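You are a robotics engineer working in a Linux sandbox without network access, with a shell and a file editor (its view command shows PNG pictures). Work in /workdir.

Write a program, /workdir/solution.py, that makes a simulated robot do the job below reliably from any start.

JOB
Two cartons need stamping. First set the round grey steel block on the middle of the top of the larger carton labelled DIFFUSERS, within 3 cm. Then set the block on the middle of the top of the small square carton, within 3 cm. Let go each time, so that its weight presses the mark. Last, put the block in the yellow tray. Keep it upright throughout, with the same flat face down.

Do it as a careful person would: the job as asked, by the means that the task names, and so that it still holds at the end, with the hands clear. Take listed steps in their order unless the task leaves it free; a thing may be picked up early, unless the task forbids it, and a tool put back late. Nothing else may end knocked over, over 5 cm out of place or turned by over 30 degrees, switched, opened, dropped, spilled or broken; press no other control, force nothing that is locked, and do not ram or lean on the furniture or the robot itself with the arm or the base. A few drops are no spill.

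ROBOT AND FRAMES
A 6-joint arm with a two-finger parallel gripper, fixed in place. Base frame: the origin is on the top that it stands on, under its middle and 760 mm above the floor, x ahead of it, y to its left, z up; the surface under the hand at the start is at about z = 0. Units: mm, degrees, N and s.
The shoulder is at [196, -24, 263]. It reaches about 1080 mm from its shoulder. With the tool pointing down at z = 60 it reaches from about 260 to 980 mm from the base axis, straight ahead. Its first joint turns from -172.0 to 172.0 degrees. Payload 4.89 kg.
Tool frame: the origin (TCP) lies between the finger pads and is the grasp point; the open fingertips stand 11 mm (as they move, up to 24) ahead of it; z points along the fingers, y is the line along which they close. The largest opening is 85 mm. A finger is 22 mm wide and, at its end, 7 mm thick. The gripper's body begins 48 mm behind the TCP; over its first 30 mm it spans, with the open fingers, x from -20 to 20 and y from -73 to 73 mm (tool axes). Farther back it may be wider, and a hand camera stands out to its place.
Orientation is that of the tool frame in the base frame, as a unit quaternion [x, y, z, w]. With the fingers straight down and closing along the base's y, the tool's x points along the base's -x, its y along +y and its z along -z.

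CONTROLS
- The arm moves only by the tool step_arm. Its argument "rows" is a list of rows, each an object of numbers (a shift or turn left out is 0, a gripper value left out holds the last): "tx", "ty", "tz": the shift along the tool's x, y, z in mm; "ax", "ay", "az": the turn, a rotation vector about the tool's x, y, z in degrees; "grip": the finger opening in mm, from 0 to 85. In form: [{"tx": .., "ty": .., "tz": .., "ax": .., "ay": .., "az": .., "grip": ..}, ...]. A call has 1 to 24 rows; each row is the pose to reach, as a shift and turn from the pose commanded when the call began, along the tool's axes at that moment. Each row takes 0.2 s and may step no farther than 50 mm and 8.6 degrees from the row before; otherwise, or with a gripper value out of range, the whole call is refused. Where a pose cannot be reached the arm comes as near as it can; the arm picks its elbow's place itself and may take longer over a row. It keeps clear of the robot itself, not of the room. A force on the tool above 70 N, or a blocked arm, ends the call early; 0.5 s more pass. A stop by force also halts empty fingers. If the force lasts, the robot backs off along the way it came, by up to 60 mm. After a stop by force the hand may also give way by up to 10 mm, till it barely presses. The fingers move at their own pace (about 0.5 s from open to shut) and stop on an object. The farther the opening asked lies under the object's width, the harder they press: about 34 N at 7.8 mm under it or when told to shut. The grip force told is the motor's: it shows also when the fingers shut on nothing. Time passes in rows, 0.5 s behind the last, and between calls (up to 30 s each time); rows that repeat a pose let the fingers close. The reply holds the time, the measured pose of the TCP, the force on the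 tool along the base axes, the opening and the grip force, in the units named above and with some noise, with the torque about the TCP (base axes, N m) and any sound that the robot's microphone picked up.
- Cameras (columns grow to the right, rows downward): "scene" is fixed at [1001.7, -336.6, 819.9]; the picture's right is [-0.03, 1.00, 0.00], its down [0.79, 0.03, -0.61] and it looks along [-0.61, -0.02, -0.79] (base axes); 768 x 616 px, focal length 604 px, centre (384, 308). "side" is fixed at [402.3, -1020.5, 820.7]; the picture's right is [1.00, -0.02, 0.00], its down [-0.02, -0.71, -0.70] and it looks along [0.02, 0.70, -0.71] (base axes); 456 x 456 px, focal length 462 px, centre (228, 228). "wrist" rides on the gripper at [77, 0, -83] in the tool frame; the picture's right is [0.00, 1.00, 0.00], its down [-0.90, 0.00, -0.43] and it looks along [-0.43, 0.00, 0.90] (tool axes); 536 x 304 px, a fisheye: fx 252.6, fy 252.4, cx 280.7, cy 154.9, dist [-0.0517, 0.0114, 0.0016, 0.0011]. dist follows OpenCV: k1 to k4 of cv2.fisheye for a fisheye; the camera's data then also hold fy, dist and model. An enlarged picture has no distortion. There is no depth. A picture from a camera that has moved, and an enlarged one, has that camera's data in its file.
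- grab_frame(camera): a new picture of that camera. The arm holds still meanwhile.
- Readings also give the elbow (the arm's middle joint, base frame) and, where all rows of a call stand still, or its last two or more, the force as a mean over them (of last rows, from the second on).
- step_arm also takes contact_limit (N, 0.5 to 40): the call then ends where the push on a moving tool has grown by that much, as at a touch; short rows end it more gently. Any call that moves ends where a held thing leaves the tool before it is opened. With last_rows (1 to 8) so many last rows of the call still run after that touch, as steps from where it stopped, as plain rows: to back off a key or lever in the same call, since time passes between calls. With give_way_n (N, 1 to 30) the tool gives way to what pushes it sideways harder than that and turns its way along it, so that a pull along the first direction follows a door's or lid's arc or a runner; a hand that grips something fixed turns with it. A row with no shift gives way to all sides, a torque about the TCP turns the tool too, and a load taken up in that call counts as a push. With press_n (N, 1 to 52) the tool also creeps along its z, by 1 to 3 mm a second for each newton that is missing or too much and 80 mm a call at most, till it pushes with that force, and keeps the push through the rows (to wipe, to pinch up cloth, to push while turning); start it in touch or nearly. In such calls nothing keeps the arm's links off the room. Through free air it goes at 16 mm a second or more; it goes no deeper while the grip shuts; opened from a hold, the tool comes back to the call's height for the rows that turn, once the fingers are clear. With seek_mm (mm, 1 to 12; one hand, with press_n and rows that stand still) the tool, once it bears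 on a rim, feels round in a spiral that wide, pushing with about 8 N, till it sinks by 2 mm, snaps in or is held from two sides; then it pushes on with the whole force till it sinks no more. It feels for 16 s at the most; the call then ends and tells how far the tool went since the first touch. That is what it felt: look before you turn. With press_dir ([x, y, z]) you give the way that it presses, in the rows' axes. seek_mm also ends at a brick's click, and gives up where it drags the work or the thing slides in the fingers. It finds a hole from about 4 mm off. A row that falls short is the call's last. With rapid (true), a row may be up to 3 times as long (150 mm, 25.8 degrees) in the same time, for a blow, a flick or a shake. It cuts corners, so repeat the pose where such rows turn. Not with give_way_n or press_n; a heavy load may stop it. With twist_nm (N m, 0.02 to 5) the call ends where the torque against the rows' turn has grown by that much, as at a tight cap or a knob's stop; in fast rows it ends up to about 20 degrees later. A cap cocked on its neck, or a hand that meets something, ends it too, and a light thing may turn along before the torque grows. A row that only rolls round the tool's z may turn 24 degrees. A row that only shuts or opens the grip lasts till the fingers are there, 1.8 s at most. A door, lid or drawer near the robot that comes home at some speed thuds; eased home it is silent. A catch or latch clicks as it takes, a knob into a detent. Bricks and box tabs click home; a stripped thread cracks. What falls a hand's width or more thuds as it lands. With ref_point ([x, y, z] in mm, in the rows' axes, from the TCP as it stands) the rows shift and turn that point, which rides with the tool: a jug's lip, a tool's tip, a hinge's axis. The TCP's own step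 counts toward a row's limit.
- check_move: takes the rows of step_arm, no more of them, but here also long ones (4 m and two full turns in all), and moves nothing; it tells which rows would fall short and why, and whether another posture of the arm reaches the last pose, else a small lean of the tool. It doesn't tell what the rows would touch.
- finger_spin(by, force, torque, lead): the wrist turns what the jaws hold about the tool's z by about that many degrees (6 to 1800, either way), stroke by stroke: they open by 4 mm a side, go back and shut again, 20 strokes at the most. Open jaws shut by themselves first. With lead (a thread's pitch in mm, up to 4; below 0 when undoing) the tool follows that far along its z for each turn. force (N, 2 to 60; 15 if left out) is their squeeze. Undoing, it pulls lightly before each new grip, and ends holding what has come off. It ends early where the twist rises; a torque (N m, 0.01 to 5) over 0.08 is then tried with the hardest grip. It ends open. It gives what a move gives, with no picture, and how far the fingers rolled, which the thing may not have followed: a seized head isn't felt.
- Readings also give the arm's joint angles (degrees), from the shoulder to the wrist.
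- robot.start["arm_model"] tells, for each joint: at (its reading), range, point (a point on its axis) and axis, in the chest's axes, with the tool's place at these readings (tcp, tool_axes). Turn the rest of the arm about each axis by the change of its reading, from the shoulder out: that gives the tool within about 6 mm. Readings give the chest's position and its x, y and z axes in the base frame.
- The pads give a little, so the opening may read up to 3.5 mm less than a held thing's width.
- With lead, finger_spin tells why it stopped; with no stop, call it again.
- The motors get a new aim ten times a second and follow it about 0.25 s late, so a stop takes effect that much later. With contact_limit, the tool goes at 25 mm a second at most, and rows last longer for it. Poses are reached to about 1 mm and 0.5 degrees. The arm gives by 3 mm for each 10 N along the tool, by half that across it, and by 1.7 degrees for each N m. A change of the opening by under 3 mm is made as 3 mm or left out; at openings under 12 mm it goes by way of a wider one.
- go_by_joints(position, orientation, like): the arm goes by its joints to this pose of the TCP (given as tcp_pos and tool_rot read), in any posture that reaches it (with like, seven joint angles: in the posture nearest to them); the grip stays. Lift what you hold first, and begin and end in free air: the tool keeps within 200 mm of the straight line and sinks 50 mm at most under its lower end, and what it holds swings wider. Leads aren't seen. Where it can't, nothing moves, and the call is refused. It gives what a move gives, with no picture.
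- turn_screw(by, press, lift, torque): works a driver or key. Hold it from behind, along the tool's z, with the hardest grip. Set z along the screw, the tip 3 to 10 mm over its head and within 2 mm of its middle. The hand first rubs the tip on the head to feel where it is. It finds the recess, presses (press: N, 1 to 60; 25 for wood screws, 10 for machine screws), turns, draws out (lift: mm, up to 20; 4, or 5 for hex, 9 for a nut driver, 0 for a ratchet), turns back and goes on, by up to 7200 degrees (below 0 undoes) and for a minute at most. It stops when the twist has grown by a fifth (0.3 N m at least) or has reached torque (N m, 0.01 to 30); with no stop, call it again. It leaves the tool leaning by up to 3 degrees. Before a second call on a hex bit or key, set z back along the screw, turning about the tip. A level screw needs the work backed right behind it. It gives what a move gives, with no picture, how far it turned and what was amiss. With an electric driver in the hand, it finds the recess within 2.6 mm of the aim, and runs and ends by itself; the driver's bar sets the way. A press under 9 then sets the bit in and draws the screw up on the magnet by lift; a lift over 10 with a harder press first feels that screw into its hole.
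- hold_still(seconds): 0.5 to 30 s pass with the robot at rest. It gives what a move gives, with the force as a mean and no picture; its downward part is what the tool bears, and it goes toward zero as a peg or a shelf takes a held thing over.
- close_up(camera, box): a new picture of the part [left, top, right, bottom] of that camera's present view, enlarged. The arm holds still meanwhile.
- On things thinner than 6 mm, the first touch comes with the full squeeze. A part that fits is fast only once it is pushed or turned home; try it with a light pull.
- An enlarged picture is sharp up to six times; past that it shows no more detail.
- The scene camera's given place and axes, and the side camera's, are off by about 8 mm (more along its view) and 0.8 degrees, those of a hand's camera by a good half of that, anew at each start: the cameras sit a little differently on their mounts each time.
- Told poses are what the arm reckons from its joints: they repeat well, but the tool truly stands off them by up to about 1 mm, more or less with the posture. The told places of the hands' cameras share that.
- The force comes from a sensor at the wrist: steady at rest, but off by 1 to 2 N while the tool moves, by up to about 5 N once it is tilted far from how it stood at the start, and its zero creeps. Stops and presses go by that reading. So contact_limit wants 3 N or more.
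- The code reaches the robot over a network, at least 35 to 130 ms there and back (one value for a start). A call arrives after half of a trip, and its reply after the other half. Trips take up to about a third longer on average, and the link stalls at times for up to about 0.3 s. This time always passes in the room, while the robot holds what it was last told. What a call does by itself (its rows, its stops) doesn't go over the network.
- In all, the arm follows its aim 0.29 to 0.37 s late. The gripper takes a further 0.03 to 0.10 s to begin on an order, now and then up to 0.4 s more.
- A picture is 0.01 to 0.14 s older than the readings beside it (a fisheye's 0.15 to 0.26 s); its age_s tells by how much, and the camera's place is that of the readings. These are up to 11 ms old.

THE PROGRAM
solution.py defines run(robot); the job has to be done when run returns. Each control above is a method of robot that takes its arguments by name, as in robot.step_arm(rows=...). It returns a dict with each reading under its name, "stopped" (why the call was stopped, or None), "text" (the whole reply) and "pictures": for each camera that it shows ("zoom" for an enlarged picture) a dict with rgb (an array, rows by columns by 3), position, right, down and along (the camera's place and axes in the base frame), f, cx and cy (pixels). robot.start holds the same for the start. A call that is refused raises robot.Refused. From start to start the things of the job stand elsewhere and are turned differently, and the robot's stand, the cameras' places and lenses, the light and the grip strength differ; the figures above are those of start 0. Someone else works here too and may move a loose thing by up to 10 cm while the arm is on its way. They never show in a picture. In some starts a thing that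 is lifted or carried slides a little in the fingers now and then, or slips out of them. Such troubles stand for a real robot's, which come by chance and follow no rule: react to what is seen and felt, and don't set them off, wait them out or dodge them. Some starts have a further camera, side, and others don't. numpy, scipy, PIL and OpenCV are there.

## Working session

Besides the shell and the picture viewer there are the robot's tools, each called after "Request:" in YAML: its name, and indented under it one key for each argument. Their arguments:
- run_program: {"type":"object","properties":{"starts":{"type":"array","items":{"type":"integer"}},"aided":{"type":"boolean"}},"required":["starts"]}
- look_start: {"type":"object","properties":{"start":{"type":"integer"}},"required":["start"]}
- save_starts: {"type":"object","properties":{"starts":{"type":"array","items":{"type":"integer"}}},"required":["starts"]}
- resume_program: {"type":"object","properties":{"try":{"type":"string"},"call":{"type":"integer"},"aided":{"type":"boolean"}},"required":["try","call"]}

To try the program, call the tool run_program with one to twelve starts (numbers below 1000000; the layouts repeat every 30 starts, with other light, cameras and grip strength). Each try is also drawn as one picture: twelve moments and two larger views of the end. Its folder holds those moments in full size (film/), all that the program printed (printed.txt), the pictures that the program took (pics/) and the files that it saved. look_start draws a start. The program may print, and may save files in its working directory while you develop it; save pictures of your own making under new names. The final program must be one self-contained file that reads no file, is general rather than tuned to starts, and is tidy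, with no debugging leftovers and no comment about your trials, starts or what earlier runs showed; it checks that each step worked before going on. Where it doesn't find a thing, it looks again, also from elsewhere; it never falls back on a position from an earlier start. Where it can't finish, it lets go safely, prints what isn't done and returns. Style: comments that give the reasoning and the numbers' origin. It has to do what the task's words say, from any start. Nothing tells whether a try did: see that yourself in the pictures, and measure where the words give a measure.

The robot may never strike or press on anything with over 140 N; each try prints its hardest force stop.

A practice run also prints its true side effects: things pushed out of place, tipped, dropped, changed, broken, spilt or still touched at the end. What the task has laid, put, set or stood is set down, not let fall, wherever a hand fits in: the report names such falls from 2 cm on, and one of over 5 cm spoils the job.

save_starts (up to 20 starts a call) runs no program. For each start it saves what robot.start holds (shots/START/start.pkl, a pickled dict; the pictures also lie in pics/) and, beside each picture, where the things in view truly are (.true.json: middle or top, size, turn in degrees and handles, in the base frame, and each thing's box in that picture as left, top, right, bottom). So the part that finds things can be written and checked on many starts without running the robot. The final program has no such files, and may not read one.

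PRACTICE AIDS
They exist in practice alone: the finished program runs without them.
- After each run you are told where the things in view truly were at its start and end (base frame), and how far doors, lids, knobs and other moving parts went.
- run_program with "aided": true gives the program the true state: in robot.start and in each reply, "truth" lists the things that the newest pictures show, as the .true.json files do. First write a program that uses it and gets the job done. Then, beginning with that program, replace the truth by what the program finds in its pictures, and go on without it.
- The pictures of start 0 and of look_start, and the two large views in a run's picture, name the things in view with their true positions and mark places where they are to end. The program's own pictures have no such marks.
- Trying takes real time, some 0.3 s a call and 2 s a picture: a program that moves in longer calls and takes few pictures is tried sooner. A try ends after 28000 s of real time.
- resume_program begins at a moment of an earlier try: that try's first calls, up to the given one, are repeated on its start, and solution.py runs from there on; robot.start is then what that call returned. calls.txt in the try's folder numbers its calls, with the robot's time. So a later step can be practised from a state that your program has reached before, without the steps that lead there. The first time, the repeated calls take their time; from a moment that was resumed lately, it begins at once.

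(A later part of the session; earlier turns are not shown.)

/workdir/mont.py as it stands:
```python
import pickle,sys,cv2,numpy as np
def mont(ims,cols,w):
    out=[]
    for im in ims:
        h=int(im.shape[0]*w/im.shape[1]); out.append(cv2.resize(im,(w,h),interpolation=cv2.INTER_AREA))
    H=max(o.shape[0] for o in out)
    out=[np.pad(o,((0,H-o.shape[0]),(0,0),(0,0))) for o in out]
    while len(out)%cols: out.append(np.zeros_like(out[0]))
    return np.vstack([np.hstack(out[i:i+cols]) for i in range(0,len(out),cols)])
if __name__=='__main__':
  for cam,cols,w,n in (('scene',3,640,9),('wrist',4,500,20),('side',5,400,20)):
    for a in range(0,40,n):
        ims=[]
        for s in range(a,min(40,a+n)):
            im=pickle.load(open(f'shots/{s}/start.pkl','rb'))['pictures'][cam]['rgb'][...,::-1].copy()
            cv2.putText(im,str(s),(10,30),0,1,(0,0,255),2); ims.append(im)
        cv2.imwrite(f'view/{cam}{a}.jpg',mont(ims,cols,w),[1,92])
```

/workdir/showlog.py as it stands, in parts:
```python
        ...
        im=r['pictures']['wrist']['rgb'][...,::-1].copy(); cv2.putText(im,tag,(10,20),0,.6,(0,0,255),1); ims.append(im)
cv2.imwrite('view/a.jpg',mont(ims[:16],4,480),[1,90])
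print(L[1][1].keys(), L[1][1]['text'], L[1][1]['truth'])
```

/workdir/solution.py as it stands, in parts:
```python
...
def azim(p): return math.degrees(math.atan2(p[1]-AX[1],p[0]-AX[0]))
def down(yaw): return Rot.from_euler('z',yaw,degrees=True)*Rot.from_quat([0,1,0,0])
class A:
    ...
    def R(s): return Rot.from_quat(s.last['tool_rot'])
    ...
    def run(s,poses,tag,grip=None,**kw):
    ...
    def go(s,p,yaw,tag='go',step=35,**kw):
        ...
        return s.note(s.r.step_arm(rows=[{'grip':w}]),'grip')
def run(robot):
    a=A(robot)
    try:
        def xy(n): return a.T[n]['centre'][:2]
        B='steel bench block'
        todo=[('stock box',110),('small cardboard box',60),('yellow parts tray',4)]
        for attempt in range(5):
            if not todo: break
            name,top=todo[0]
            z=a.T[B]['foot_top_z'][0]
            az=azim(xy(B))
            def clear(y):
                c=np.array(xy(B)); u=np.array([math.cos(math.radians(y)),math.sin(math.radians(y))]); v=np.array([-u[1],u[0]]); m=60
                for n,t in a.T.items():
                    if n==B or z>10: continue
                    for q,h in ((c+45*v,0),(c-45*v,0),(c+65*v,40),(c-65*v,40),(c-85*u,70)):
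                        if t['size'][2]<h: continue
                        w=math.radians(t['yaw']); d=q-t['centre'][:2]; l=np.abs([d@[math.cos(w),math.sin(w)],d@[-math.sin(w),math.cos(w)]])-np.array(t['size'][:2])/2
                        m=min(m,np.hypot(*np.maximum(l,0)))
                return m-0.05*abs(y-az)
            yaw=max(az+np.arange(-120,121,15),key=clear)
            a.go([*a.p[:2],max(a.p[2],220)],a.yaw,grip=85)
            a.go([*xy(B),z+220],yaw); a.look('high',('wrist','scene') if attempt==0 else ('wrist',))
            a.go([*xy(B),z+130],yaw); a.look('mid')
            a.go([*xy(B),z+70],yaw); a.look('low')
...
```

View /workdir/runs/004_start6/film.png

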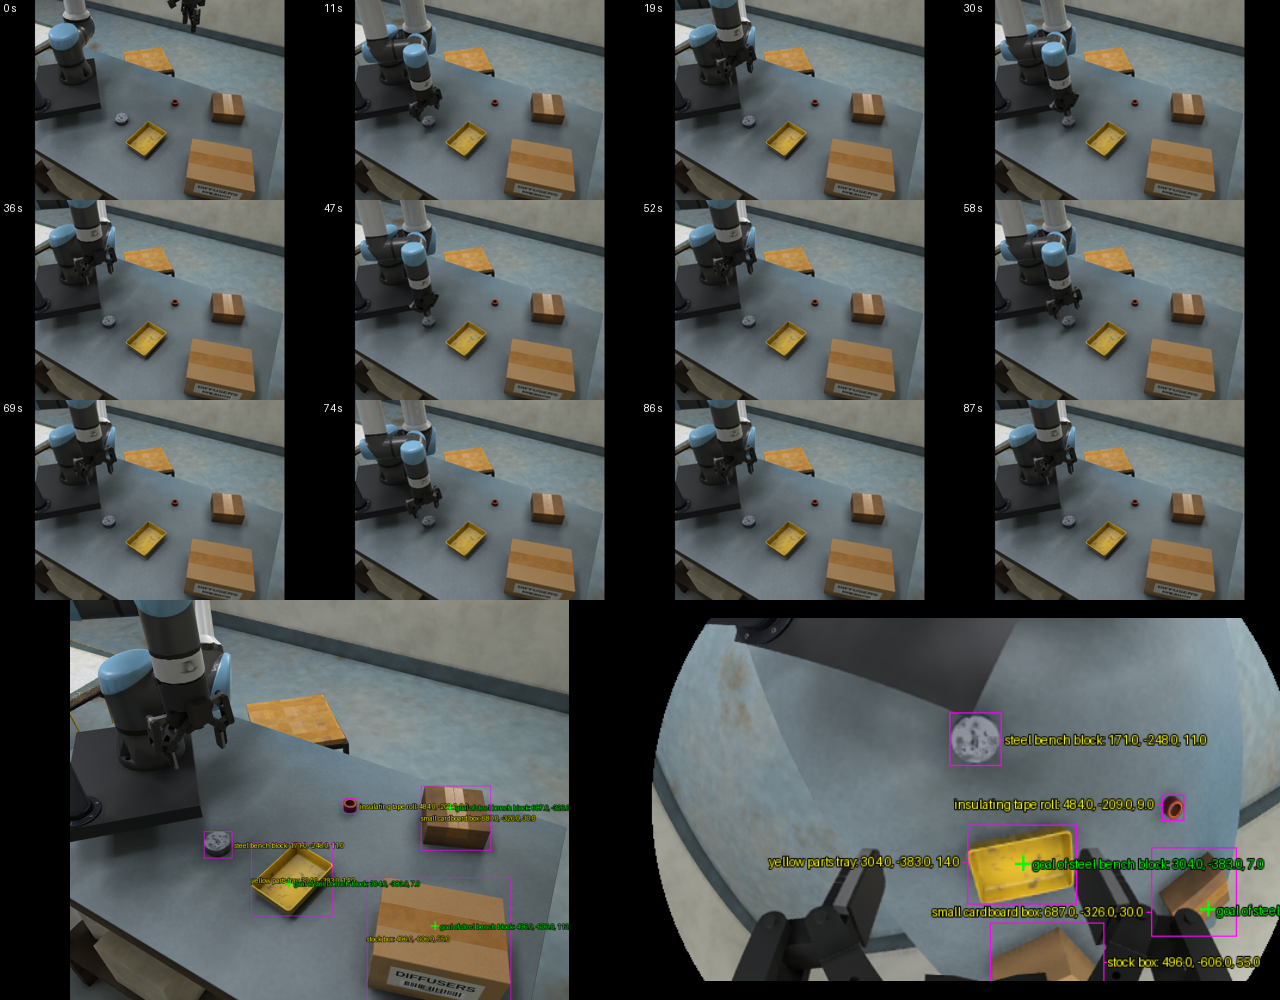

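```bash
cd /workdir; cp solution.py aided.py; python3 - <<'E'
s=open('aided.py').read()
s=s[:s.index('def run(robot):')]+'''def run(robot):
    a=A(robot)
    def row(p,y):
        t=a.R.inv().apply(np.array(p,float)-a.p); r=(a.R.inv()*down(y)).as_rotvec(degrees=True)
        return dict(zip(('tx','ty','tz','ax','ay','az'),map(float,[*t,*r])))
    a.go([230,-260,200],-55)
    first=True
    f=open('chk.txt','w')
    for p in ([171,-248],[135,-283],[130,-215],[260,-150],[290,0],[150,230],[20,290]):
        az=azim(p)
        a.go([*p,200],az)
        for rel in (-150,-120,-90,-60,-30,0,30,60,90,120,150):
            r=robot.check_move(rows=[row([*p,200],az+rel/2),row([*p,200],az+rel),row([*p,100],az+rel),row([*p,24],az+rel)])
            if first: print(r); first=False
            print(p,round(az),a.p,rel,r['text'][:400].replace('\\n',' | '),file=f)
'''
open('solution.py','w').write(s)
E
```

```text
(no output)
```

Request:
run_program:
  starts: [6]

```text
start 6: the program ran to its end; ended at 26 s after 85 calls; force stops 0; side effects: none; picture: runs/005_start6/film.png
truly, at the start (base frame, mm): steel bench block middle [226.0, -247.0, 11.0], turned 53.0 degrees; stock box middle [496.0, -606.0, 55.0], turned -29.0 degrees; small cardboard box middle [687.0, -326.0, 30.0], turned 67.0 degrees; yellow parts tray middle [304.0, -383.0, 14.0], turned 36.0 degrees; insulating tape roll middle [484.0, -209.0, 9.0], turned 135.0 degrees
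truly, at the end (base frame, mm): steel bench block middle [226.0, -247.0, 11.0], turned 53.0 degrees; stock box middle [496.0, -606.0, 55.0], turned -29.0 degrees; small cardboard box middle [687.0, -326.0, 30.0], turned 67.0 degrees; yellow parts tray middle [304.0, -383.0, 14.0], turned 36.0 degrees
{'stopped': None, 'text': "would fall short: row 4 (row 4: the arm would meet the robot's body; short by 53.0 mm and 0.0 degrees; no clear posture reaches the last pose from here; it does with the tool turned by [12.0, -9.0, 0.0] degrees about the base axes)", 'would fall short': "row 4 (row 4: the arm would meet the robot's body; short by 53.0 mm and 0.0 degrees; no clear posture reaches the last pose from here; it does with the tool turned by [12.0, -9.0, 0.0] degrees about the base axes)", 'pictures': {}}
```

```bash
cd /workdir; cut -c1-330 runs/005_start6/chk.txt | head -24
```

```text
[171, -248] -66 [ 170.9 -248.2  200.7] -150 would fall short: row 4 (row 4: the arm would meet the robot's body; short by 53.0 mm and 0.0 degrees; no clear posture reaches the last pose from here; it does with the tool turned by [12.0, -9.0, 0.0] degrees about the base axes)
[171, -248] -66 [ 170.9 -248.2  200.7] -120 would fall short: row 4 (row 4: the arm would meet the robot's body; short by 53.0 mm and 0.0 degrees; no clear posture reaches the last pose from here; it does with the tool turned by [15.0, -2.0, 0.0] degrees about the base axes)
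[171, -248] -66 [ 170.9 -248.2  200.7] -90 would fall short: row 3, 4 (row 3: the arm would meet the robot's body; short by 15.0 mm and 0.0 degrees; no clear posture reaches the last pose from here; it does with the tool turned by [-12.0, 27.0, 0.0] degrees about the base axes)
[171, -248] -66 [ 170.9 -248.2  200.7] -60 would fall short: row 3, 4 (row 3: the arm would meet the robot's body; short by 15.0 mm and 0.0 degrees; no clear posture reaches the last pose from here; it does with the tool turned by [30.0, 5.0, 0.0] degrees about the base axes)
[171, -248] -66 [ 170.9 -248.2  200.7] -30 would fall short: row 4 (row 4: the arm would meet the robot's body; short by 53.0 mm and 0.0 degrees; no clear posture reaches the last pose from here; it does with the tool turned by [2.0, 15.0, 0.0] degrees about the base axes)
[171, -248] -66 [ 170.9 -248.2  200.7] 0 would fall short: row 4 (row 4: the arm would meet the robot's body; short by 53.0 mm and 0.0 degrees; no clear posture reaches the last pose from here; it does with the tool turned by [5.0, 14.0, 0.0] degrees about the base axes)
[171, -248] -66 [ 170.9 -248.2  200.7] 30 would fall short: row 4 (row 4: the arm would meet the robot's body; short by 53.0 mm and 0.0 degrees; no clear posture reaches the last pose from here; it does with the tool turned by [-2.0, 15.0, 0.0] degrees about the base axes)
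[171, -248] -66 [ 170.9 -248.2  200.7] 60 would fall short: row 4 (row 4: the arm would meet the robot's body; short by 53.0 mm and 0.0 degrees; no clear posture reaches the last pose from here; it does with the tool turned by [2.0, 15.0, 0.0] degrees about the base axes)
[171, -248] -66 [ 170.9 -248.2  200.7] 90 would fall short: row 3, 4 (row 3: the arm would meet the robot's body; short by 15.0 mm and 0.0 degrees; no clear posture reaches the last pose from here; it does with the tool turned by [-12.0, 27.0, 0.0] degrees about the base axes)
[171, -248] -66 [ 170.9 -248.2  200.7] 120 would fall short: row 3, 4 (row 3: the arm would meet the robot's body; short by 15.0 mm and 0.0 degrees; no clear posture reaches the last pose from here; it does with the tool turned by [30.0, 5.0, 0.0] degrees about the base axes)
[171, -248] -66 [ 170.9 -248.2  200.7] 150 would fall short: row 2, 3, 4 (row 2: joint 6 at its end (1 is at the shoulder); short by 1.0 mm and 4.0 degrees; another posture of the arm reaches the last pose)
[135, -283] -75 [ 135.  -283.5  200.5] -150 every row is in reach
[135, -283] -75 [ 135.  -283.5  200.5] -120 would fall short: row 4 (row 4: the arm would meet the robot's body; short by 48.0 mm and 0.0 degrees; no clear posture reaches the last pose from here; it does with the tool turned by [14.0, -4.0, 0.0] degrees about the base axes)
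[135, -283] -75 [ 135.  -283.5  200.5] -90 would fall short: row 4 (row 4: the arm would meet the robot's body; short by 48.0 mm and 0.0 degrees; no clear posture reaches the last pose from here; it does with the tool turned by [14.0, 4.0, 0.0] degrees about the base axes)
[135, -283] -75 [ 135.  -283.5  200.5] -60 every row is in reach
[135, -283] -75 [ 135.  -283.5  200.5] -30 every row is in reach
[135, -283] -75 [ 135.  -283.5  200.5] 0 every row is in reach
[135, -283] -75 [ 135.  -283.5  200.5] 30 every row is in reach
[135, -283] -75 [ 135.  -283.5  200.5] 60 would fall short: row 4 (row 4: the arm would meet the robot's body; short by 48.0 mm and 0.0 degrees; no clear posture reaches the last pose from here; it does with the tool turned by [13.0, 7.0, 0.0] degrees about the base axes)
[135, -283] -75 [ 135.  -283.5  200.5] 90 would fall short: row 4 (row 4: the arm would meet the robot's body; short by 48.0 mm and 0.0 degrees; no clear posture reaches the last pose from here; it does with the tool turned by [14.0, 4.0, 0.0] degrees about the base axes)
[135, -283] -75 [ 135.  -283.5  200.5] 120 every row is in reach
[135, -283] -75 [ 135.  -283.5  200.5] 150 would fall short: row 3, 4 (row 3: joint 6 at its end (1 is at the shoulder); short by 78.0 mm and 1.0 degrees; another posture of the arm reaches the last pose)
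[130, -215] -72 [ 130.1 -214.9  200.2] -150 would fall short: row 3, 4 (row 3: the arm would meet the robot's body; short by 51.0 mm and 0.0 degrees; no clear posture reaches the last pose from here)
[130, -215] -72 [ 130.1 -214.9  200.2] -120 would fall short: row 3, 4 (row 3: the arm would meet the robot's body; short by 51.0 mm and 0.0 degrees; no clear posture reaches the last pose from here)
```

```bash
cd /workdir; python3 - <<'E'
import re,collections
D=collections.defaultdict(list)
for l in open('runs/005_start6/chk.txt'):
    m=re.match(r'(\[.*?\]) (-?\d+) \[.*?\] (-?\d+) (.*)',l)
    D[m.group(1)+m.group(2)].append(f"{m.group(3)}:{'ok' if 'every' in m.group(4) else 'J' if 'joint' in m.group(4) else 'X'}")
for k,v in D.items(): print(k,*v)
E
cat > geo.py <<'E'
import numpy as np,cv2,pickle,json,glob,os
def project(c,P):
    d=np.asarray(P,float)-c['position']; x,y,z=d@c['right'],d@c['down'],d@c['along']
    if 'dist' in c and c.get('model')=='fisheye':
        r=np.hypot(x,y)+1e-9; t=np.arctan2(r,z); k=c['dist']; t2=t*t
        s=t*(1+t2*(k[0]+t2*(k[1]+t2*(k[2]+t2*k[3]))))/r
        return np.stack([c['cx']+c['f']*x*s,c['cy']+c['fy']*y*s],-1)
    z=np.maximum(z,1)
    return np.stack([c['cx']+c['f']*x/z,c['cy']+c['f']*y/z],-1)
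def rect(c,z,x0,x1,y0,y1,s):
    X,Y=np.meshgrid(np.arange(x0,x1,s),np.arange(y0,y1,s))
    uv=project(c,np.stack([X,Y,X*0+z],-1)).astype(np.float32)
    return cv2.remap(c['rgb'],uv[...,0],uv[...,1],cv2.INTER_LINEAR)
def dataset():
    out=[]
    for s in sorted(map(int,os.listdir('shots'))):
        d=pickle.load(open(f'shots/{s}/start.pkl','rb')); T={}
        for f in glob.glob(f'shots/{s}/pics/*.true.json'):
            for t in json.load(open(f))['things']: T[t['name']]=t
        for n,c in d['pictures'].items(): out.append((f'{s}',n,c,T,d))
    for f in sorted(glob.glob('runs/00[34]*/log.pkl')):
        T={}
        for i,(tag,r) in enumerate(pickle.load(open(f,'rb'))):
            T=dict(T); T.update({t['name']:t for t in r['truth']})
            if i==0 or 'state' not in r: continue
            for n,c in r['pictures'].items(): out.append((f.split('/')[1][9:]+'.'+str(i)+tag.split()[0],n,c,T,r['state']))
    return out
E
python3 - <<'E'
from geo import *
from mont import mont
ims=[]
for s,cam in ((0,'scene'),(9,'scene'),(13,'scene'),(4,'scene')):
  c=pickle.load(open(f'shots/{s}/start.pkl','rb'))['pictures'][cam]
  for z in (85,105):
    im=rect(c,z,-300,300,-300,300,1.5)[...,::-1].copy(); im=np.clip(im*2.,0,255).astype(np.uint8)
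    for g in range(-300,300,100):
        k=int((g+300)/1.5); cv2.line(im,(k,0),(k,400),(0,255,0),1); cv2.line(im,(0,k),(400,k),(0,255,0),1)
    cv2.putText(im,f'{s} z{z}',(5,20),0,.6,(0,0,255),2)
    ims.append(im)
cv2.imwrite('view/a.jpg',mont(ims,4,400))
E
```

```text
[171, -248]-66 -150:X -120:X -90:X -60:X -30:X 0:X 30:X 60:X 90:X 120:X 150:J
[135, -283]-75 -150:ok -120:X -90:X -60:ok -30:ok 0:ok 30:ok 60:X 90:X 120:ok 150:J
[130, -215]-72 -150:X -120:X -90:X -60:X -30:X 0:X 30:X 60:X 90:X 120:X 150:J
[260, -150]-37 -150:X -120:X -90:X -60:X -30:X 0:X 30:X 60:X 90:X 120:X 150:J
[290, 0]0 -150:X -120:X -90:X -60:X -30:X 0:X 30:X 60:X 90:X 120:X 150:J
[150, 230]69 -150:X -120:X -90:X -60:X -30:X 0:X 30:X 60:X 90:X 120:X 150:X
[20, 290]98 -150:X -120:X -90:X -60:X -30:X 0:X 30:X 60:X 90:X 120:X 150:X
```

View /workdir/view/a.jpg

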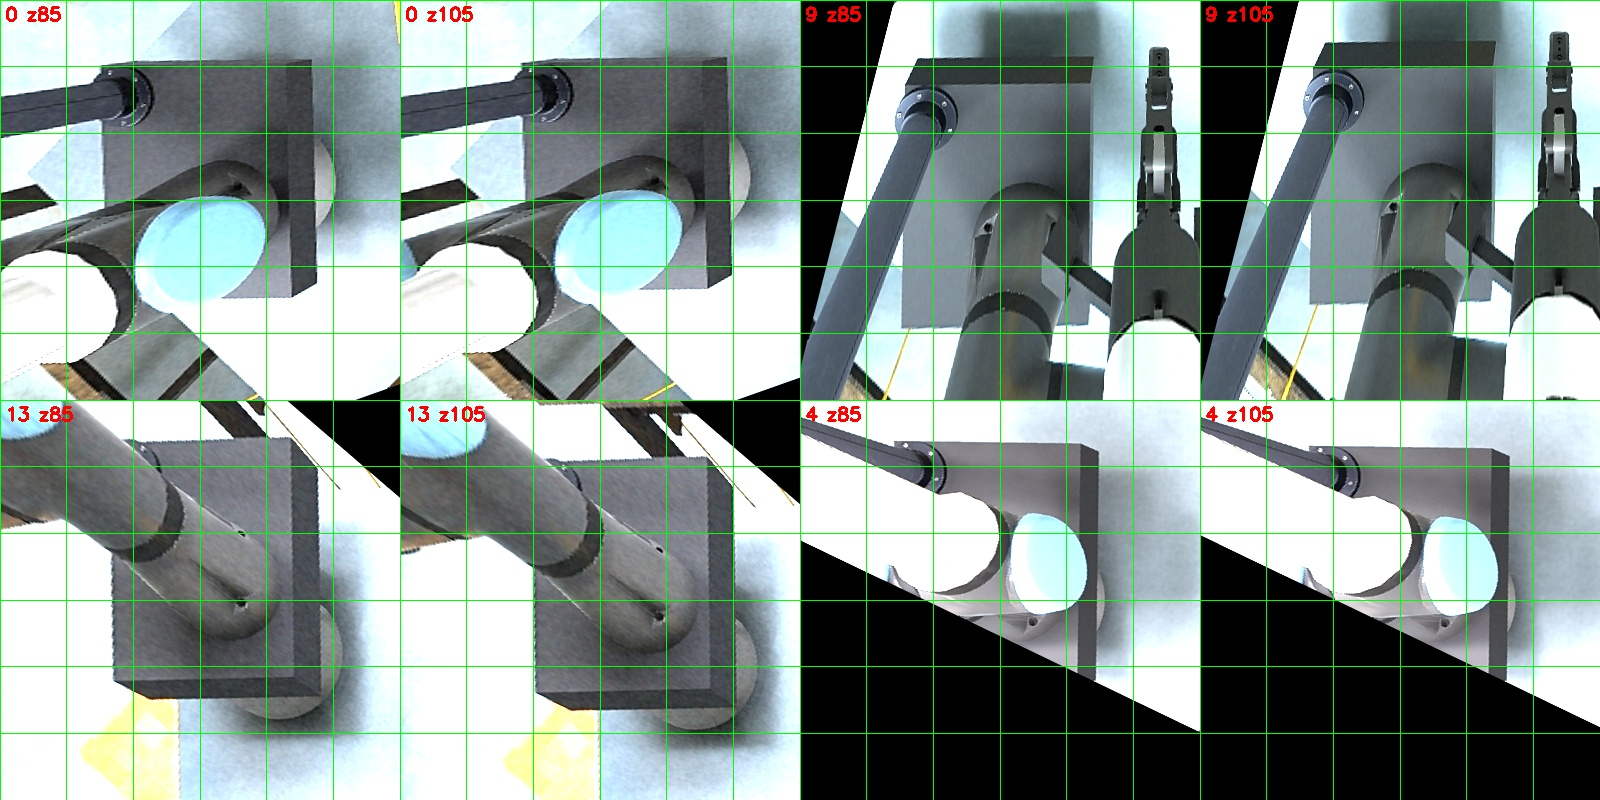

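```bash
cd /workdir; grep -E '\] (0|60) ' runs/005_start6/chk.txt | cut -c1-300 | sed -e "s/would fall short//;s/degrees about the base axes//" | tail -10
```

```text
[290, 0] 0 [289.7   0.3 199.5] 0 : row 3, 4 (row 3: the arm would meet the robot's body; short by 47.0 mm and 0.0 degrees; another posture of the arm reaches the last pose)
[290, 0] 0 [289.7   0.3 199.5] 30 : row 3, 4 (row 3: the arm would meet the robot's body; short by 47.0 mm and 0.0 degrees; another posture of the arm reaches the last pose)
[290, 0] 0 [289.7   0.3 199.5] 60 : row 3, 4 (row 3: the arm would meet the robot's body; short by 47.0 mm and 0.0 degrees; another posture of the arm reaches the last pose)
[290, 0] 0 [289.7   0.3 199.5] 90 : row 3, 4 (row 3: the arm would meet the robot's body; short by 47.0 mm and 0.0 degrees; another posture of the arm reaches the last pose)
[290, 0] 0 [289.7   0.3 199.5] 120 : row 3, 4 (row 3: the arm would meet the robot's body; short by 47.0 mm and 0.0 degrees; another posture of the arm reaches the last pose)
[290, 0] 0 [289.7   0.3 199.5] 150 : row 2, 3, 4 (row 2: joint 6 at its end (1 is at the shoulder); short by 2.0 mm and 9.0 degrees; another posture of the arm reaches the last pose)
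[150, 230] 69 [179.  214.4 199.8] 0 : row 1, 2, 3, 4 (row 1: the arm would meet the robot's body; short by 33.0 mm and 8.0 degrees; another posture of the arm reaches the last pose)
[150, 230] 69 [179.  214.4 199.8] 60 : row 1, 2, 3, 4 (row 1: the arm would meet the robot's body; short by 33.0 mm and 38.0 degrees; another posture of the arm reaches the last pose)
[20, 290] 98 [179.1 214.2 199.8] 0 : row 1, 2, 3, 4 (row 1: the arm would meet the robot's body; short by 176.0 mm and 37.0 degrees; another posture of the arm reaches the last pose)
[20, 290] 98 [179.1 214.2 199.8] 60 : row 1, 2, 3, 4 (row 1: the arm would meet the robot's body; short by 176.0 mm and 67.0 degrees; another posture of the arm reaches the last pose)
```

```bash
cd /workdir; cat > stats.py <<'E'
from geo import *
D=dataset(); print(len(D))
import collections
S=collections.defaultdict(list)
rng=np.random.default_rng(0)
for name,cam,c,T,st in D:
    L=np.log(cv2.GaussianBlur(c['rgb'].astype(np.float32),(0,0),0.8)+8)
    for n,t in T.items():
        w=np.radians(t['yaw']); R=np.array([[np.cos(w),-np.sin(w)],[np.sin(w),np.cos(w)]])
        q=(rng.uniform(-.28,.28,(200,2))*t['size'][:2])@R.T+t['centre'][:2]
        z=t['foot_top_z'][1] if 'tray' not in n else 4
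        uv=project(c,np.c_[q,np.full(200,z)]).round().astype(int)
        H,W=L.shape[:2]
        if uv.min()<0 or uv[:,0].max()>=W or uv[:,1].max()>=H: continue
        if cam=='wrist' and uv[:,1].max()>190: continue
        if '.' in name and cam!='wrist': continue
        v=L[uv[:,1],uv[:,0]]
        f=np.c_[v[:,0]-v[:,1],v[:,1]-v[:,2],v.mean(1)]
        S[n].append(np.r_[np.median(f,0),np.percentile(f[:,0]+f[:,1],[10,90])])
    v=L[::4,::4].reshape(-1,3); v=v[v.mean(1)>3.5]; f=np.c_[v[:,0]-v[:,1],v[:,1]-v[:,2],v.mean(1)]
    S['median'].append(np.r_[np.median(f,0),np.percentile(f[:,0]+f[:,1],[10,50])])
np.set_printoptions(precision=2,suppress=True)
for n,v in S.items(): print(n,len(v)); print(np.percentile(v,[1,10,50,90,99],axis=0).T)
E
python3 stats.py
```

```text
574
steel bench block 241
[[-0.1  -0.07 -0.02  0.03  0.05]
 [-0.13 -0.11 -0.07 -0.02 -0.  ]
 [ 4.65  4.91  5.09  5.27  5.35]
 [-0.25 -0.19 -0.1  -0.03  0.02]
 [-0.2  -0.17 -0.07 -0.01  0.06]]
stock box 143
[[ 0.09  0.19  0.28  0.33  0.39]
 [ 0.09  0.31  0.45  0.6   0.65]
 [ 2.49  4.63  4.82  5.    5.25]
 [-0.21 -0.15  0.54  0.65  0.72]
 [ 0.55  0.78  0.98  1.09  1.14]]
small cardboard box 175
[[-0.07  0.03  0.28  0.34  0.39]
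 [-0.1  -0.04  0.45  0.59  0.65]
 [ 4.39  4.63  4.81  5.    5.28]
 [-0.22 -0.07  0.54  0.69  0.74]
 [ 0.57  0.67  0.9   1.1   1.15]]
yellow parts tray 138
[[-0.04  0.12  0.19  0.24  0.29]
 [-0.07  0.61  0.89  1.21  1.28]
 [ 3.03  4.7   4.91  5.1   5.26]
 [-0.17  0.43  0.94  1.23  1.36]
 [ 0.85  0.97  1.25  1.55  1.7 ]]
median 574
[[-0.15 -0.12 -0.05  0.03  0.07]
 [-0.09 -0.06 -0.02  0.05  0.12]
 [ 4.55  4.69  4.86  5.03  5.13]
 [-0.31 -0.25 -0.15 -0.06 -0.01]
 [-0.23 -0.18 -0.07  0.06  0.19]]
insulating tape roll 118
[[-0.14  0.11  0.49  0.65  0.76]
 [-0.11  0.01  0.19  0.4   0.52]
 [ 3.7   3.88  4.29  4.89  5.21]
 [-0.3  -0.17  0.05  0.54  0.87]
 [ 0.14  0.67  1.27  1.5   1.61]]
```

```bash
cd /workdir; cat > feat.py <<'E'
from geo import *
from mont import mont
import sys
def ramp(v,a,b): return np.clip((v-a)/(b-a),0,1)
D=dataset()
ims=[]
for key in [('23','scene'),('11','scene'),('6','side'),('10','scene'),('4','wrist'),('14','side')]:
    c=[d for d in D if d[:2]==key][0][2]
    L=np.log(cv2.GaussianBlur(c['rgb'].astype(np.float32),(0,0),0.8)+8)
    rg,gb=L[...,0]-L[...,1],L[...,1]-L[...,2]
    m=(np.abs(rg+gb)<.35)&(L.mean(2)>3.8)
    rg=rg-np.median(rg[m])*.7-0.035; gb=gb-np.median(gb[m])*.7-.015
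    warm=rg+gb; hue=rg/np.maximum(warm,.05)
    ims+= [c['rgb'][...,::-1].copy(),cv2.applyColorMap((ramp(warm,-.2,1.4)*255).astype(np.uint8),cv2.COLORMAP_TURBO),cv2.applyColorMap((ramp(hue,0,.8)*255).astype(np.uint8),cv2.COLORMAP_TURBO)*(warm>.3)[...,None].astype(np.uint8)]
bar=cv2.applyColorMap(np.tile(np.linspace(0,255,1920).astype(np.uint8),(20,1)),cv2.COLORMAP_TURBO)
for i in range(9): cv2.line(bar,(i*240,0),(i*240,20),(0,0,0),2)
cv2.imwrite('view/a.jpg',np.vstack([mont(ims,6,320),bar]),[1,92])
E
python3 feat.py
```

```text
(no output)
```

View /workdir/view/a.jpg

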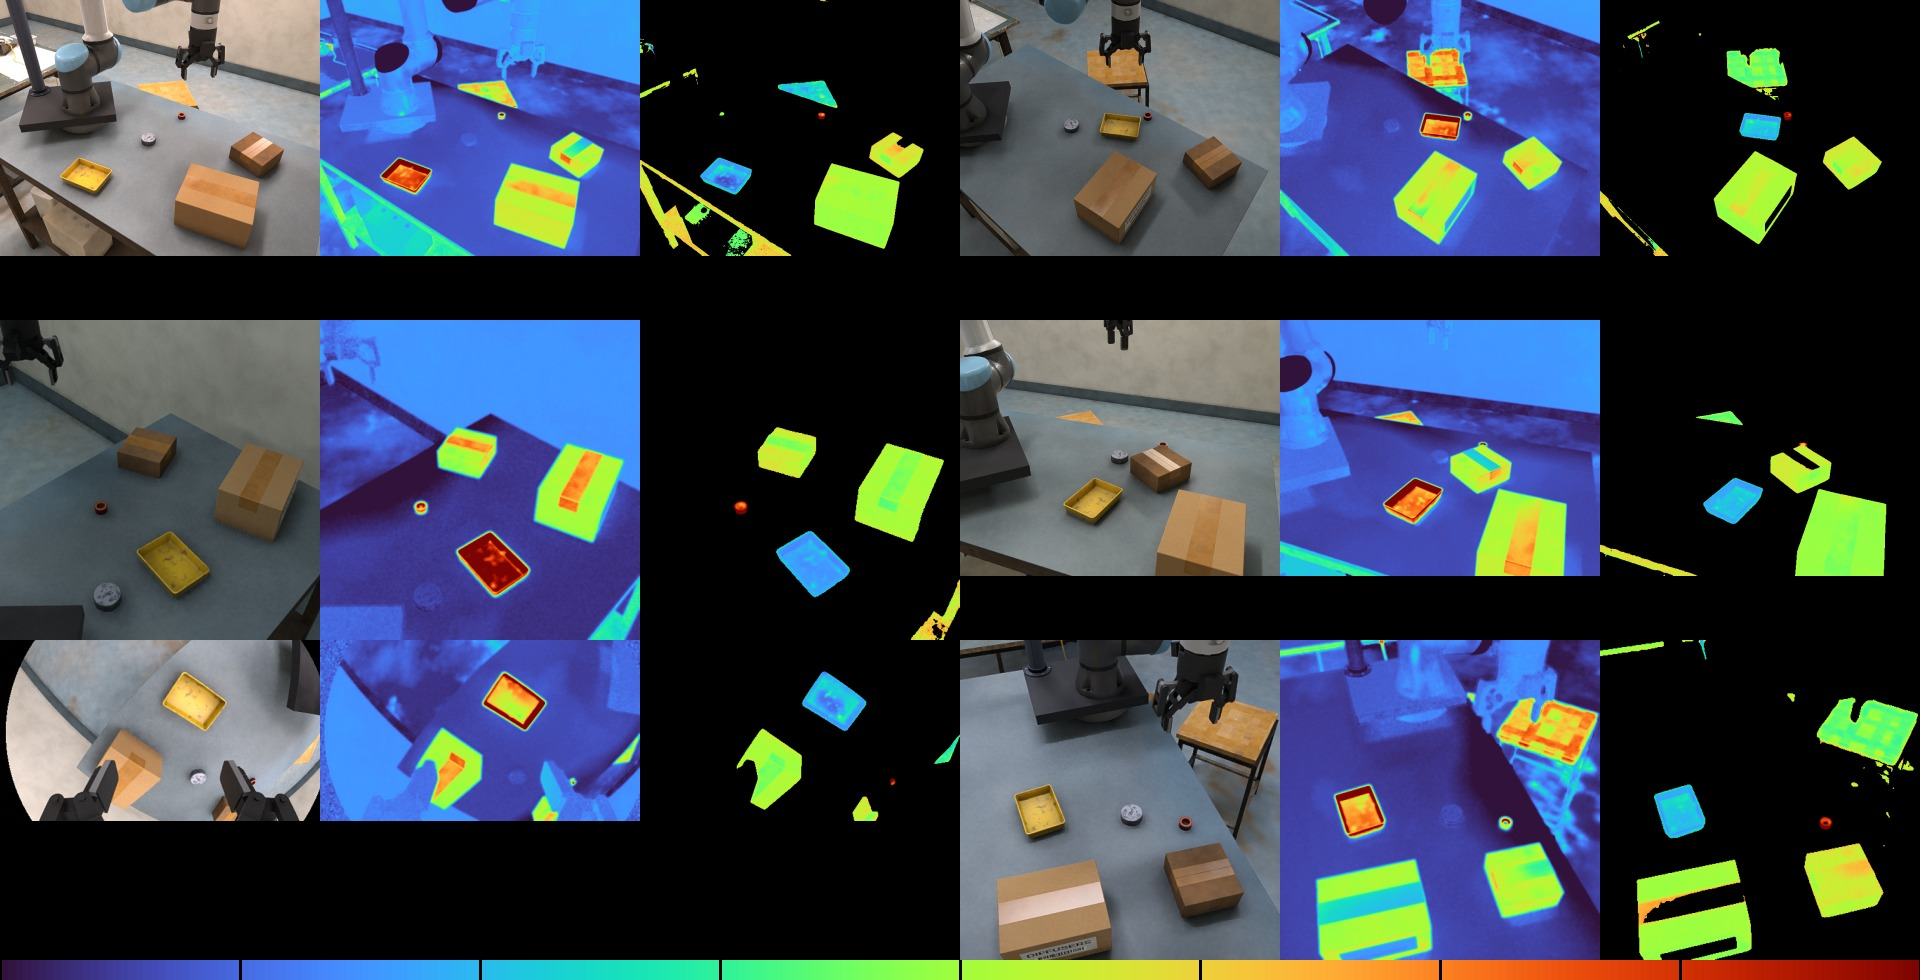

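```bash
cd /workdir; cat > vis.py <<'E'
import math
from collections import namedtuple

import cv2
import numpy as np
from scipy.spatial.transform import Rotation

# ---------------------------------------------------------------- the things
# Sizes in mm. top and foot are the outlines at the upper and lower end, seat is
# the height at which the block stands there, period the turn that repeats the shape.
Shape = namedtuple("Shape", "name colour top foot height seat period")
LARGE = Shape("large carton", "card", (200, 150), (200, 150), 110, 110, 180)
SMALL = Shape("small carton", "card", (130, 130), (130, 130), 60, 60, 90)
TRAY = Shape("yellow tray", "yellow", (140, 100), (128, 88), 28, 4, 180)
SHAPES = (LARGE, SMALL, TRAY)
BLOCK_RADIUS, BLOCK_HEIGHT = 28.5, 22.0
BASE_AXIS = np.array([60.0, 0.0])

Fit = namedtuple("Fit", "xy yaw score support seen")
Block = namedtuple("Block", "xy seat score radius")


def ramp(value, zero, one):
    return np.clip((value - zero) / (one - zero), 0.0, 1.0)


def heading(degrees):
    angle = np.radians(degrees)
    return np.stack([np.cos(angle), np.sin(angle)], -1)


def at_height(xy, z):
    xy = np.asarray(xy, float)
    return np.concatenate([xy, np.full(xy.shape[:-1] + (1,), z)], -1)


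def grid(centre, half, step):
    ticks = np.arange(-half, half + step / 2, step)
    return np.stack(np.meshgrid(ticks, ticks), -1) + centre


def in_work_area(xy):
    """Within reach, and neither behind the robot nor on its stand."""
    d = xy - BASE_AXIS
    radius = np.hypot(d[..., 0], d[..., 1])
    return (radius > 190) & (radius < 1050) & (d[..., 0] > -0.6 * radius)


def box_points(xs, ys, zs):
    return np.array([[x, y, z] for x in xs for y in ys for z in zs], float)


class View:
    """A picture, its camera model and the colour maps that the finders use."""

    def __init__(self, picture):
        self.cam = picture
        self.eye = np.asarray(picture["position"], float)
        self.axes = np.array([picture["right"], picture["down"], picture["along"]], float)
        self.fisheye = picture.get("model") == "fisheye"
        # Logarithms make colour ratios independent of brightness; +8 tames the grain in black.
        log = np.log(cv2.GaussianBlur(np.asarray(picture["rgb"], np.float32), (0, 0), 0.7) + 8)
        self.light = log.mean(2)
        red, warm = log[..., 0] - log[..., 1], log[..., 0] - log[..., 2]
        # Table, floor and walls are near grey, so their median tells most of the colour cast.
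        grey = (np.abs(warm) < 0.35) & (self.light > 3.8)
        if grey.any():
            red -= 0.7 * np.median(red[grey]) + 0.035
            warm -= 0.7 * np.median(warm[grey]) + 0.05
        self.warm = warm
        # Warmth: table and walls under 0.15, card 0.6, tray over 0.8.
        # Hue: tray 0.2, card 0.35 to 0.5, red things over 0.6.
        hue = red / np.maximum(warm, 0.05)
        self.maps = {
            "card": ramp(warm, 0.15, 0.4) * ramp(hue, 0.27, 0.34) * ramp(hue, 0.72, 0.6),
            "yellow": ramp(warm, 0.25, 0.65) * ramp(hue, 0.35, 0.28),
        }
        self.visible = np.ones(warm.shape, np.float32)
        if self.fisheye:
            rim = cv2.morphologyEx((self.light < 2.7).astype(np.uint8), cv2.MORPH_OPEN, np.ones((5, 5)))
            self.visible[cv2.dilate(rim, np.ones((7, 7))) > 0] = 0

    def project(self, points):
        x, y, z = np.moveaxis((points - self.eye) @ self.axes.T, -1, 0)
        cam = self.cam
        if self.fisheye:
            off_axis = np.hypot(x, y) + 1e-9
            angle = np.minimum(np.arctan2(off_axis, z), 1.5)
            scale = angle * np.polyval([*cam["dist"][::-1], 1], angle ** 2) / off_axis
        else:
            scale = 1 / np.maximum(z, 1)
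        return np.stack([cam["cx"] + cam["f"] * x * scale,
                         cam["cy"] + cam.get("fy", cam["f"]) * y * scale], -1)

    def sample(self, points, *images):
        """The images' values where the points appear; 0 outside the picture."""
        pixels = np.clip(self.project(points), -9, 9999).reshape(-1, 2).astype(np.float32)
        count = len(pixels)
        # cv2.remap takes under 32768 columns, so the list is folded into rows.
        pixels = np.pad(pixels, ((0, -count % 1024), (0, 0))).reshape(-1, 1024, 2)
        return [cv2.remap(np.asarray(image, np.float32), pixels, None, cv2.INTER_LINEAR)
                .ravel()[:count].reshape(points.shape[:-1]) for image in images]

    def cover(self, corners):
        """Mask of the pixels that the convex body with these corners covers."""
        # Points between the corners follow the fisheye's bending of straight edges.
        points = np.concatenate([(corners[:, None] * t + corners[None] * (1 - t)).reshape(-1, 3)
                                 for t in (0.25, 0.5)])
        hull = cv2.convexHull(np.clip(self.project(points), -3000, 3000).astype(np.int32))
        return cv2.fillConvexPoly(np.zeros(self.light.shape, np.uint8), hull, 1) > 0

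    def hide_hand(self, position, rotation, width):
        inner = width / 2
        parts = []
        for side in (-1, 1):
            parts.append(box_points((-15, 15), (side * (inner - 4), side * (inner + 16)), (-30, 24 - width / 10)))
            parts.append(box_points((-20, 20), (side * (inner - 6), side * (inner + 36)), (-60, -14)))
        if 45 < width < 62:
            ring = heading(np.arange(0, 360, 30)) * (BLOCK_RADIUS + 6)
            parts.append(np.concatenate([at_height(ring, -5), at_height(ring, 28)]))
        for part in parts:
            self.visible[self.cover(position + rotation.apply(part))] = 0


# ------------------------------------------------------- cartons and the tray
SIGNS = np.array([[1, 1], [-1, 1], [-1, -1], [1, -1]])
# Each edge of a box as two corners (0-3 top, 4-7 foot) and its two faces (0-3 sides, 4 top, 5 underside).
EDGES = np.array([(i, (i + 1) % 4, i, 4) for i in range(4)]
                 + [(4 + i, 4 + (i + 1) % 4, i, 5) for i in range(4)]
                 + [(i, 4 + i, (i - 1) % 4, i) for i in range(4)])
FACES = np.array([(i, 4 + i, (i + 1) % 4) for i in range(4)] + [(0, 1, 3), (4, 7, 5)])


def corners_of(shape, poses):
    """The eight corners for each pose (x, y, yaw)."""
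    local = np.concatenate([SIGNS * shape.top, SIGNS * shape.foot]) / 2
    u, v = heading(poses[:, 2])[:, None], heading(poses[:, 2] + 90)[:, None]
    xy = poses[:, None, :2] + local[:, :1] * u + local[:, 1:] * v
    z = np.broadcast_to(np.repeat([shape.height, 0.0], 4)[:, None], xy.shape[:2] + (1,))
    return np.concatenate([xy, z], -1)


def rate_poses(view, shape, poses, visible, gaps, per_edge):
    corners = corners_of(shape, poses)
    a, b, c = (corners[:, FACES[:, i]] for i in range(3))
    facing = (np.cross(b - a, c - a) * (view.eye - a)).sum(-1) > 0
    outline = facing[:, EDGES[:, 2]] != facing[:, EDGES[:, 3]]
    start, end = corners[:, EDGES[:, 0]], corners[:, EDGES[:, 1]]
    out = np.cross(end - start, start - view.eye)
    out /= np.linalg.norm(out, axis=-1, keepdims=True) + 1e-9
    out *= np.sign((out * (start - corners.mean(1, keepdims=True))).sum(-1, keepdims=True))
    # An edge counts by its length as the camera sees it.
    rays = [(p - view.eye) / np.linalg.norm(p - view.eye, axis=-1, keepdims=True) for p in (start, end)]
    weight = outline * np.linalg.norm(rays[0] - rays[1], axis=-1)
    weight = (weight / weight.sum(1, keepdims=True))[..., None] / per_edge / len(gaps)
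    t = ((np.arange(per_edge) + 0.5) / per_edge)[:, None]
    points = start[:, :, None] + t * (end - start)[:, :, None]
    colour = view.maps[shape.colour]
    evidence = seen = 0
    for gap in gaps:
        inside, inside_seen = view.sample(points - gap * out[:, :, None], colour, visible)
        outside, outside_seen = view.sample(points + gap * out[:, :, None], colour, visible)
        share = weight * inside_seen * outside_seen
        evidence = evidence + (share * (inside - outside)).sum((1, 2))
        seen = seen + share.sum((1, 2))
    middle = corners[:, :4].mean(1, keepdims=True)
    lid = np.concatenate([middle + f * (corners[:, :4] - middle) for f in (0.45, 0.75)], 1)
    filled, lid_seen = view.sample(lid, colour, visible)
    return evidence - 0.5 * (lid_seen * (1 - filled)).mean(1), seen


def find_shape(view, shape, near=None, reach=150, ignore=None):
    visible = view.visible if ignore is None else view.visible * ~ignore
    spots = (grid(BASE_AXIS, 1050, 12) if near is None else grid(near, reach, 10)).reshape(-1, 2)
    spots = spots[in_work_area(spots)]
    if not len(spots):
        return None
    probes = at_height(spots[:, None] + heading(np.arange(0, 360, 45)) * 0.35 * min(shape.top), shape.height)
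    filled, seen = view.sample(probes, view.maps[shape.colour], visible)
    spots = spots[((filled * seen).sum(1) > 2) & (((1 - filled) * seen).sum(1) < 4)]
    if not len(spots):
        return None
    poses = np.concatenate([at_height(spots, yaw) for yaw in range(0, shape.period, 10)])
    score = np.concatenate([rate_poses(view, shape, part, visible, (10,), 3)[0]
                            for part in np.array_split(poses, len(poses) // 4000 + 1)])
    moves = box_points(*[(0, -1, 1)] * 3)
    best = None
    for _ in range(3):
        pose = poses[score.argmax()]
        score[np.linalg.norm(poses[:, :2] - pose[:2], axis=1) < 25] = -9
        for step in (6, 3, 1.5, 0.7):
            for _ in range(8):
                trial = pose + moves * (step, step, 0.6 * step)
                rating, seen = rate_poses(view, shape, trial, visible, (1.5, 4, 9), 8)
                pick = rating.argmax()
                pose = trial[pick]
                if pick == 0:
                    break
        fit = Fit(pose[:2], pose[2], rating[pick], rating[pick] / max(seen[pick], 0.01), seen[pick])
        if best is None or fit.score > best.score:
            best = fit
    return best
E
cat > t1.py <<'E'
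from geo import dataset
from vis import *
import time,pickle
from multiprocessing import Pool
cv2.setNumThreads(1)
D=dataset()
N={LARGE:'stock box',SMALL:'small cardboard box',TRAY:'yellow parts tray'}
def mk(i):
    name,cam,c,T,st=D[i]
    v=View(c)
    if cam=='wrist': v.hide_hand(np.array(st['tcp_pos']),Rotation.from_quat(st['tool_rot']),st['width'])
    return v
def one(i):
    name,cam,c,T,st=D[i]; v=mk(i); out=[]; ign=None
    for sh in SHAPES:
        t0=time.time(); f=find_shape(v,sh,ignore=ign if sh is SMALL else None)
        if f and sh is LARGE and f.support>.6 and f.score>.35: ign=v.cover(corners_of(sh,np.array([[*f.xy,f.yaw]]))[0])
        if f and N[sh] in T:
            t=T[N[sh]]; out.append((i,name,cam,sh.name,np.hypot(*(f.xy-t['centre'][:2])),(f.yaw-t['yaw']+sh.period/2)%sh.period-sh.period/2,f.score,f.support,f.seen,time.time()-t0))
        else: out.append((i,name,cam,sh.name,999,0,0,0,0,time.time()-t0))
    return out
if __name__=='__main__':
    with Pool(2) as p: R=sum(p.map(one,range(len(D))),[])
    pickle.dump(R,open('r1.pkl','wb'))
E
cat > a1.py <<'E'
import pickle,numpy as np
R=pickle.load(open('r1.pkl','rb'))
np.set_printoptions(precision=2,suppress=True)
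for sh in ('large carton','small carton','yellow tray'):
    for cam in ('scene','side','wrist'):
        r=[x for x in R if x[3]==sh and x[2]==cam and (cam=='wrist' or '.' not in x[1])]
        e=np.array([x[4:] for x in r]); ok=e[:,0]<45
        print(sh,cam,len(r),'ok',ok.sum(),'err',np.percentile(e[ok,0],[50,90,100]),'score',np.percentile(e[ok,2],[0,10,50]),'sup',np.percentile(e[ok,3],[0,10,50]),'t',e[:,5].max().round(1))
        bad=sorted([x for x in r if x[4]>=45],key=lambda x:-x[6])[:4]
        print('     wrong:',[(x[1],int(x[4]),*np.round(x[6:9],2).tolist()) for x in bad if x[6]>.1])
E
export OMP_NUM_THREADS=1 OPENBLAS_NUM_THREADS=1; time python3 t1.py; python3 a1.py
```

```text
large carton scene 40 ok 40 err [14.26 21.31 34.12] score [0.51 0.63 0.83] sup [0.51 0.65 0.85] t 0.2
     wrong: []
large carton side 40 ok 40 err [ 8.48 15.63 23.03] score [0.55 0.65 0.83] sup [0.6  0.74 0.85] t 0.2
     wrong: []
large carton wrist 395 ok 202 err [ 5.52 15.53 44.38] score [0.16 0.37 0.56] sup [0.3  0.66 0.85] t 0.2
     wrong: [('1.35mid', 45, 0.35, 0.85, 0.41), ('25.28at', 170, 0.34, 0.75, 0.45), ('11.18over', 385, 0.3, 0.49, 0.6), ('7.28at', 285, 0.28, 0.86, 0.33)]
small carton scene 40 ok 40 err [12.76 20.11 25.14] score [0.58 0.73 0.86] sup [0.7  0.75 0.89] t 0.1
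     wrong: []
small carton side 40 ok 40 err [ 8.16 14.59 28.58] score [0.62 0.76 0.84] sup [0.62 0.77 0.88] t 0.1
     wrong: []
small carton wrist 395 ok 256 err [ 5.32 12.17 43.26] score [0.1  0.28 0.6 ] sup [0.29 0.67 0.84] t 0.2
     wrong: [('28', 704, 0.54, 0.54, 1.0), ('7', 351, 0.48, 0.66, 0.73), ('27', 706, 0.45, 0.45, 1.0), ('15.1high', 232, 0.43, 0.66, 0.64)]
yellow tray scene 40 ok 40 err [14.2  22.93 30.65] score [0.67 0.85 0.91] sup [0.67 0.85 0.91] t 0.1
     wrong: []
yellow tray side 40 ok 40 err [ 8.83 17.19 23.9 ] score [0.5  0.73 0.86] sup [0.5  0.73 0.86] t 0.1
     wrong: []
yellow tray wrist 395 ok 168 err [ 5.23 27.52 44.68] score [0.06 0.25 0.51] sup [0.13 0.71 0.88] t 0.2
     wrong: [('36', 601, 0.22, 0.23, 1.0), ('39', 624, 0.22, 0.22, 1.0), ('4.24high', 779, 0.17, 0.8, 0.22), ('19.7over', 266, 0.17, 0.32, 0.52)]
real	1m17.703s
user	2m20.556s
sys	0m7.888s
```

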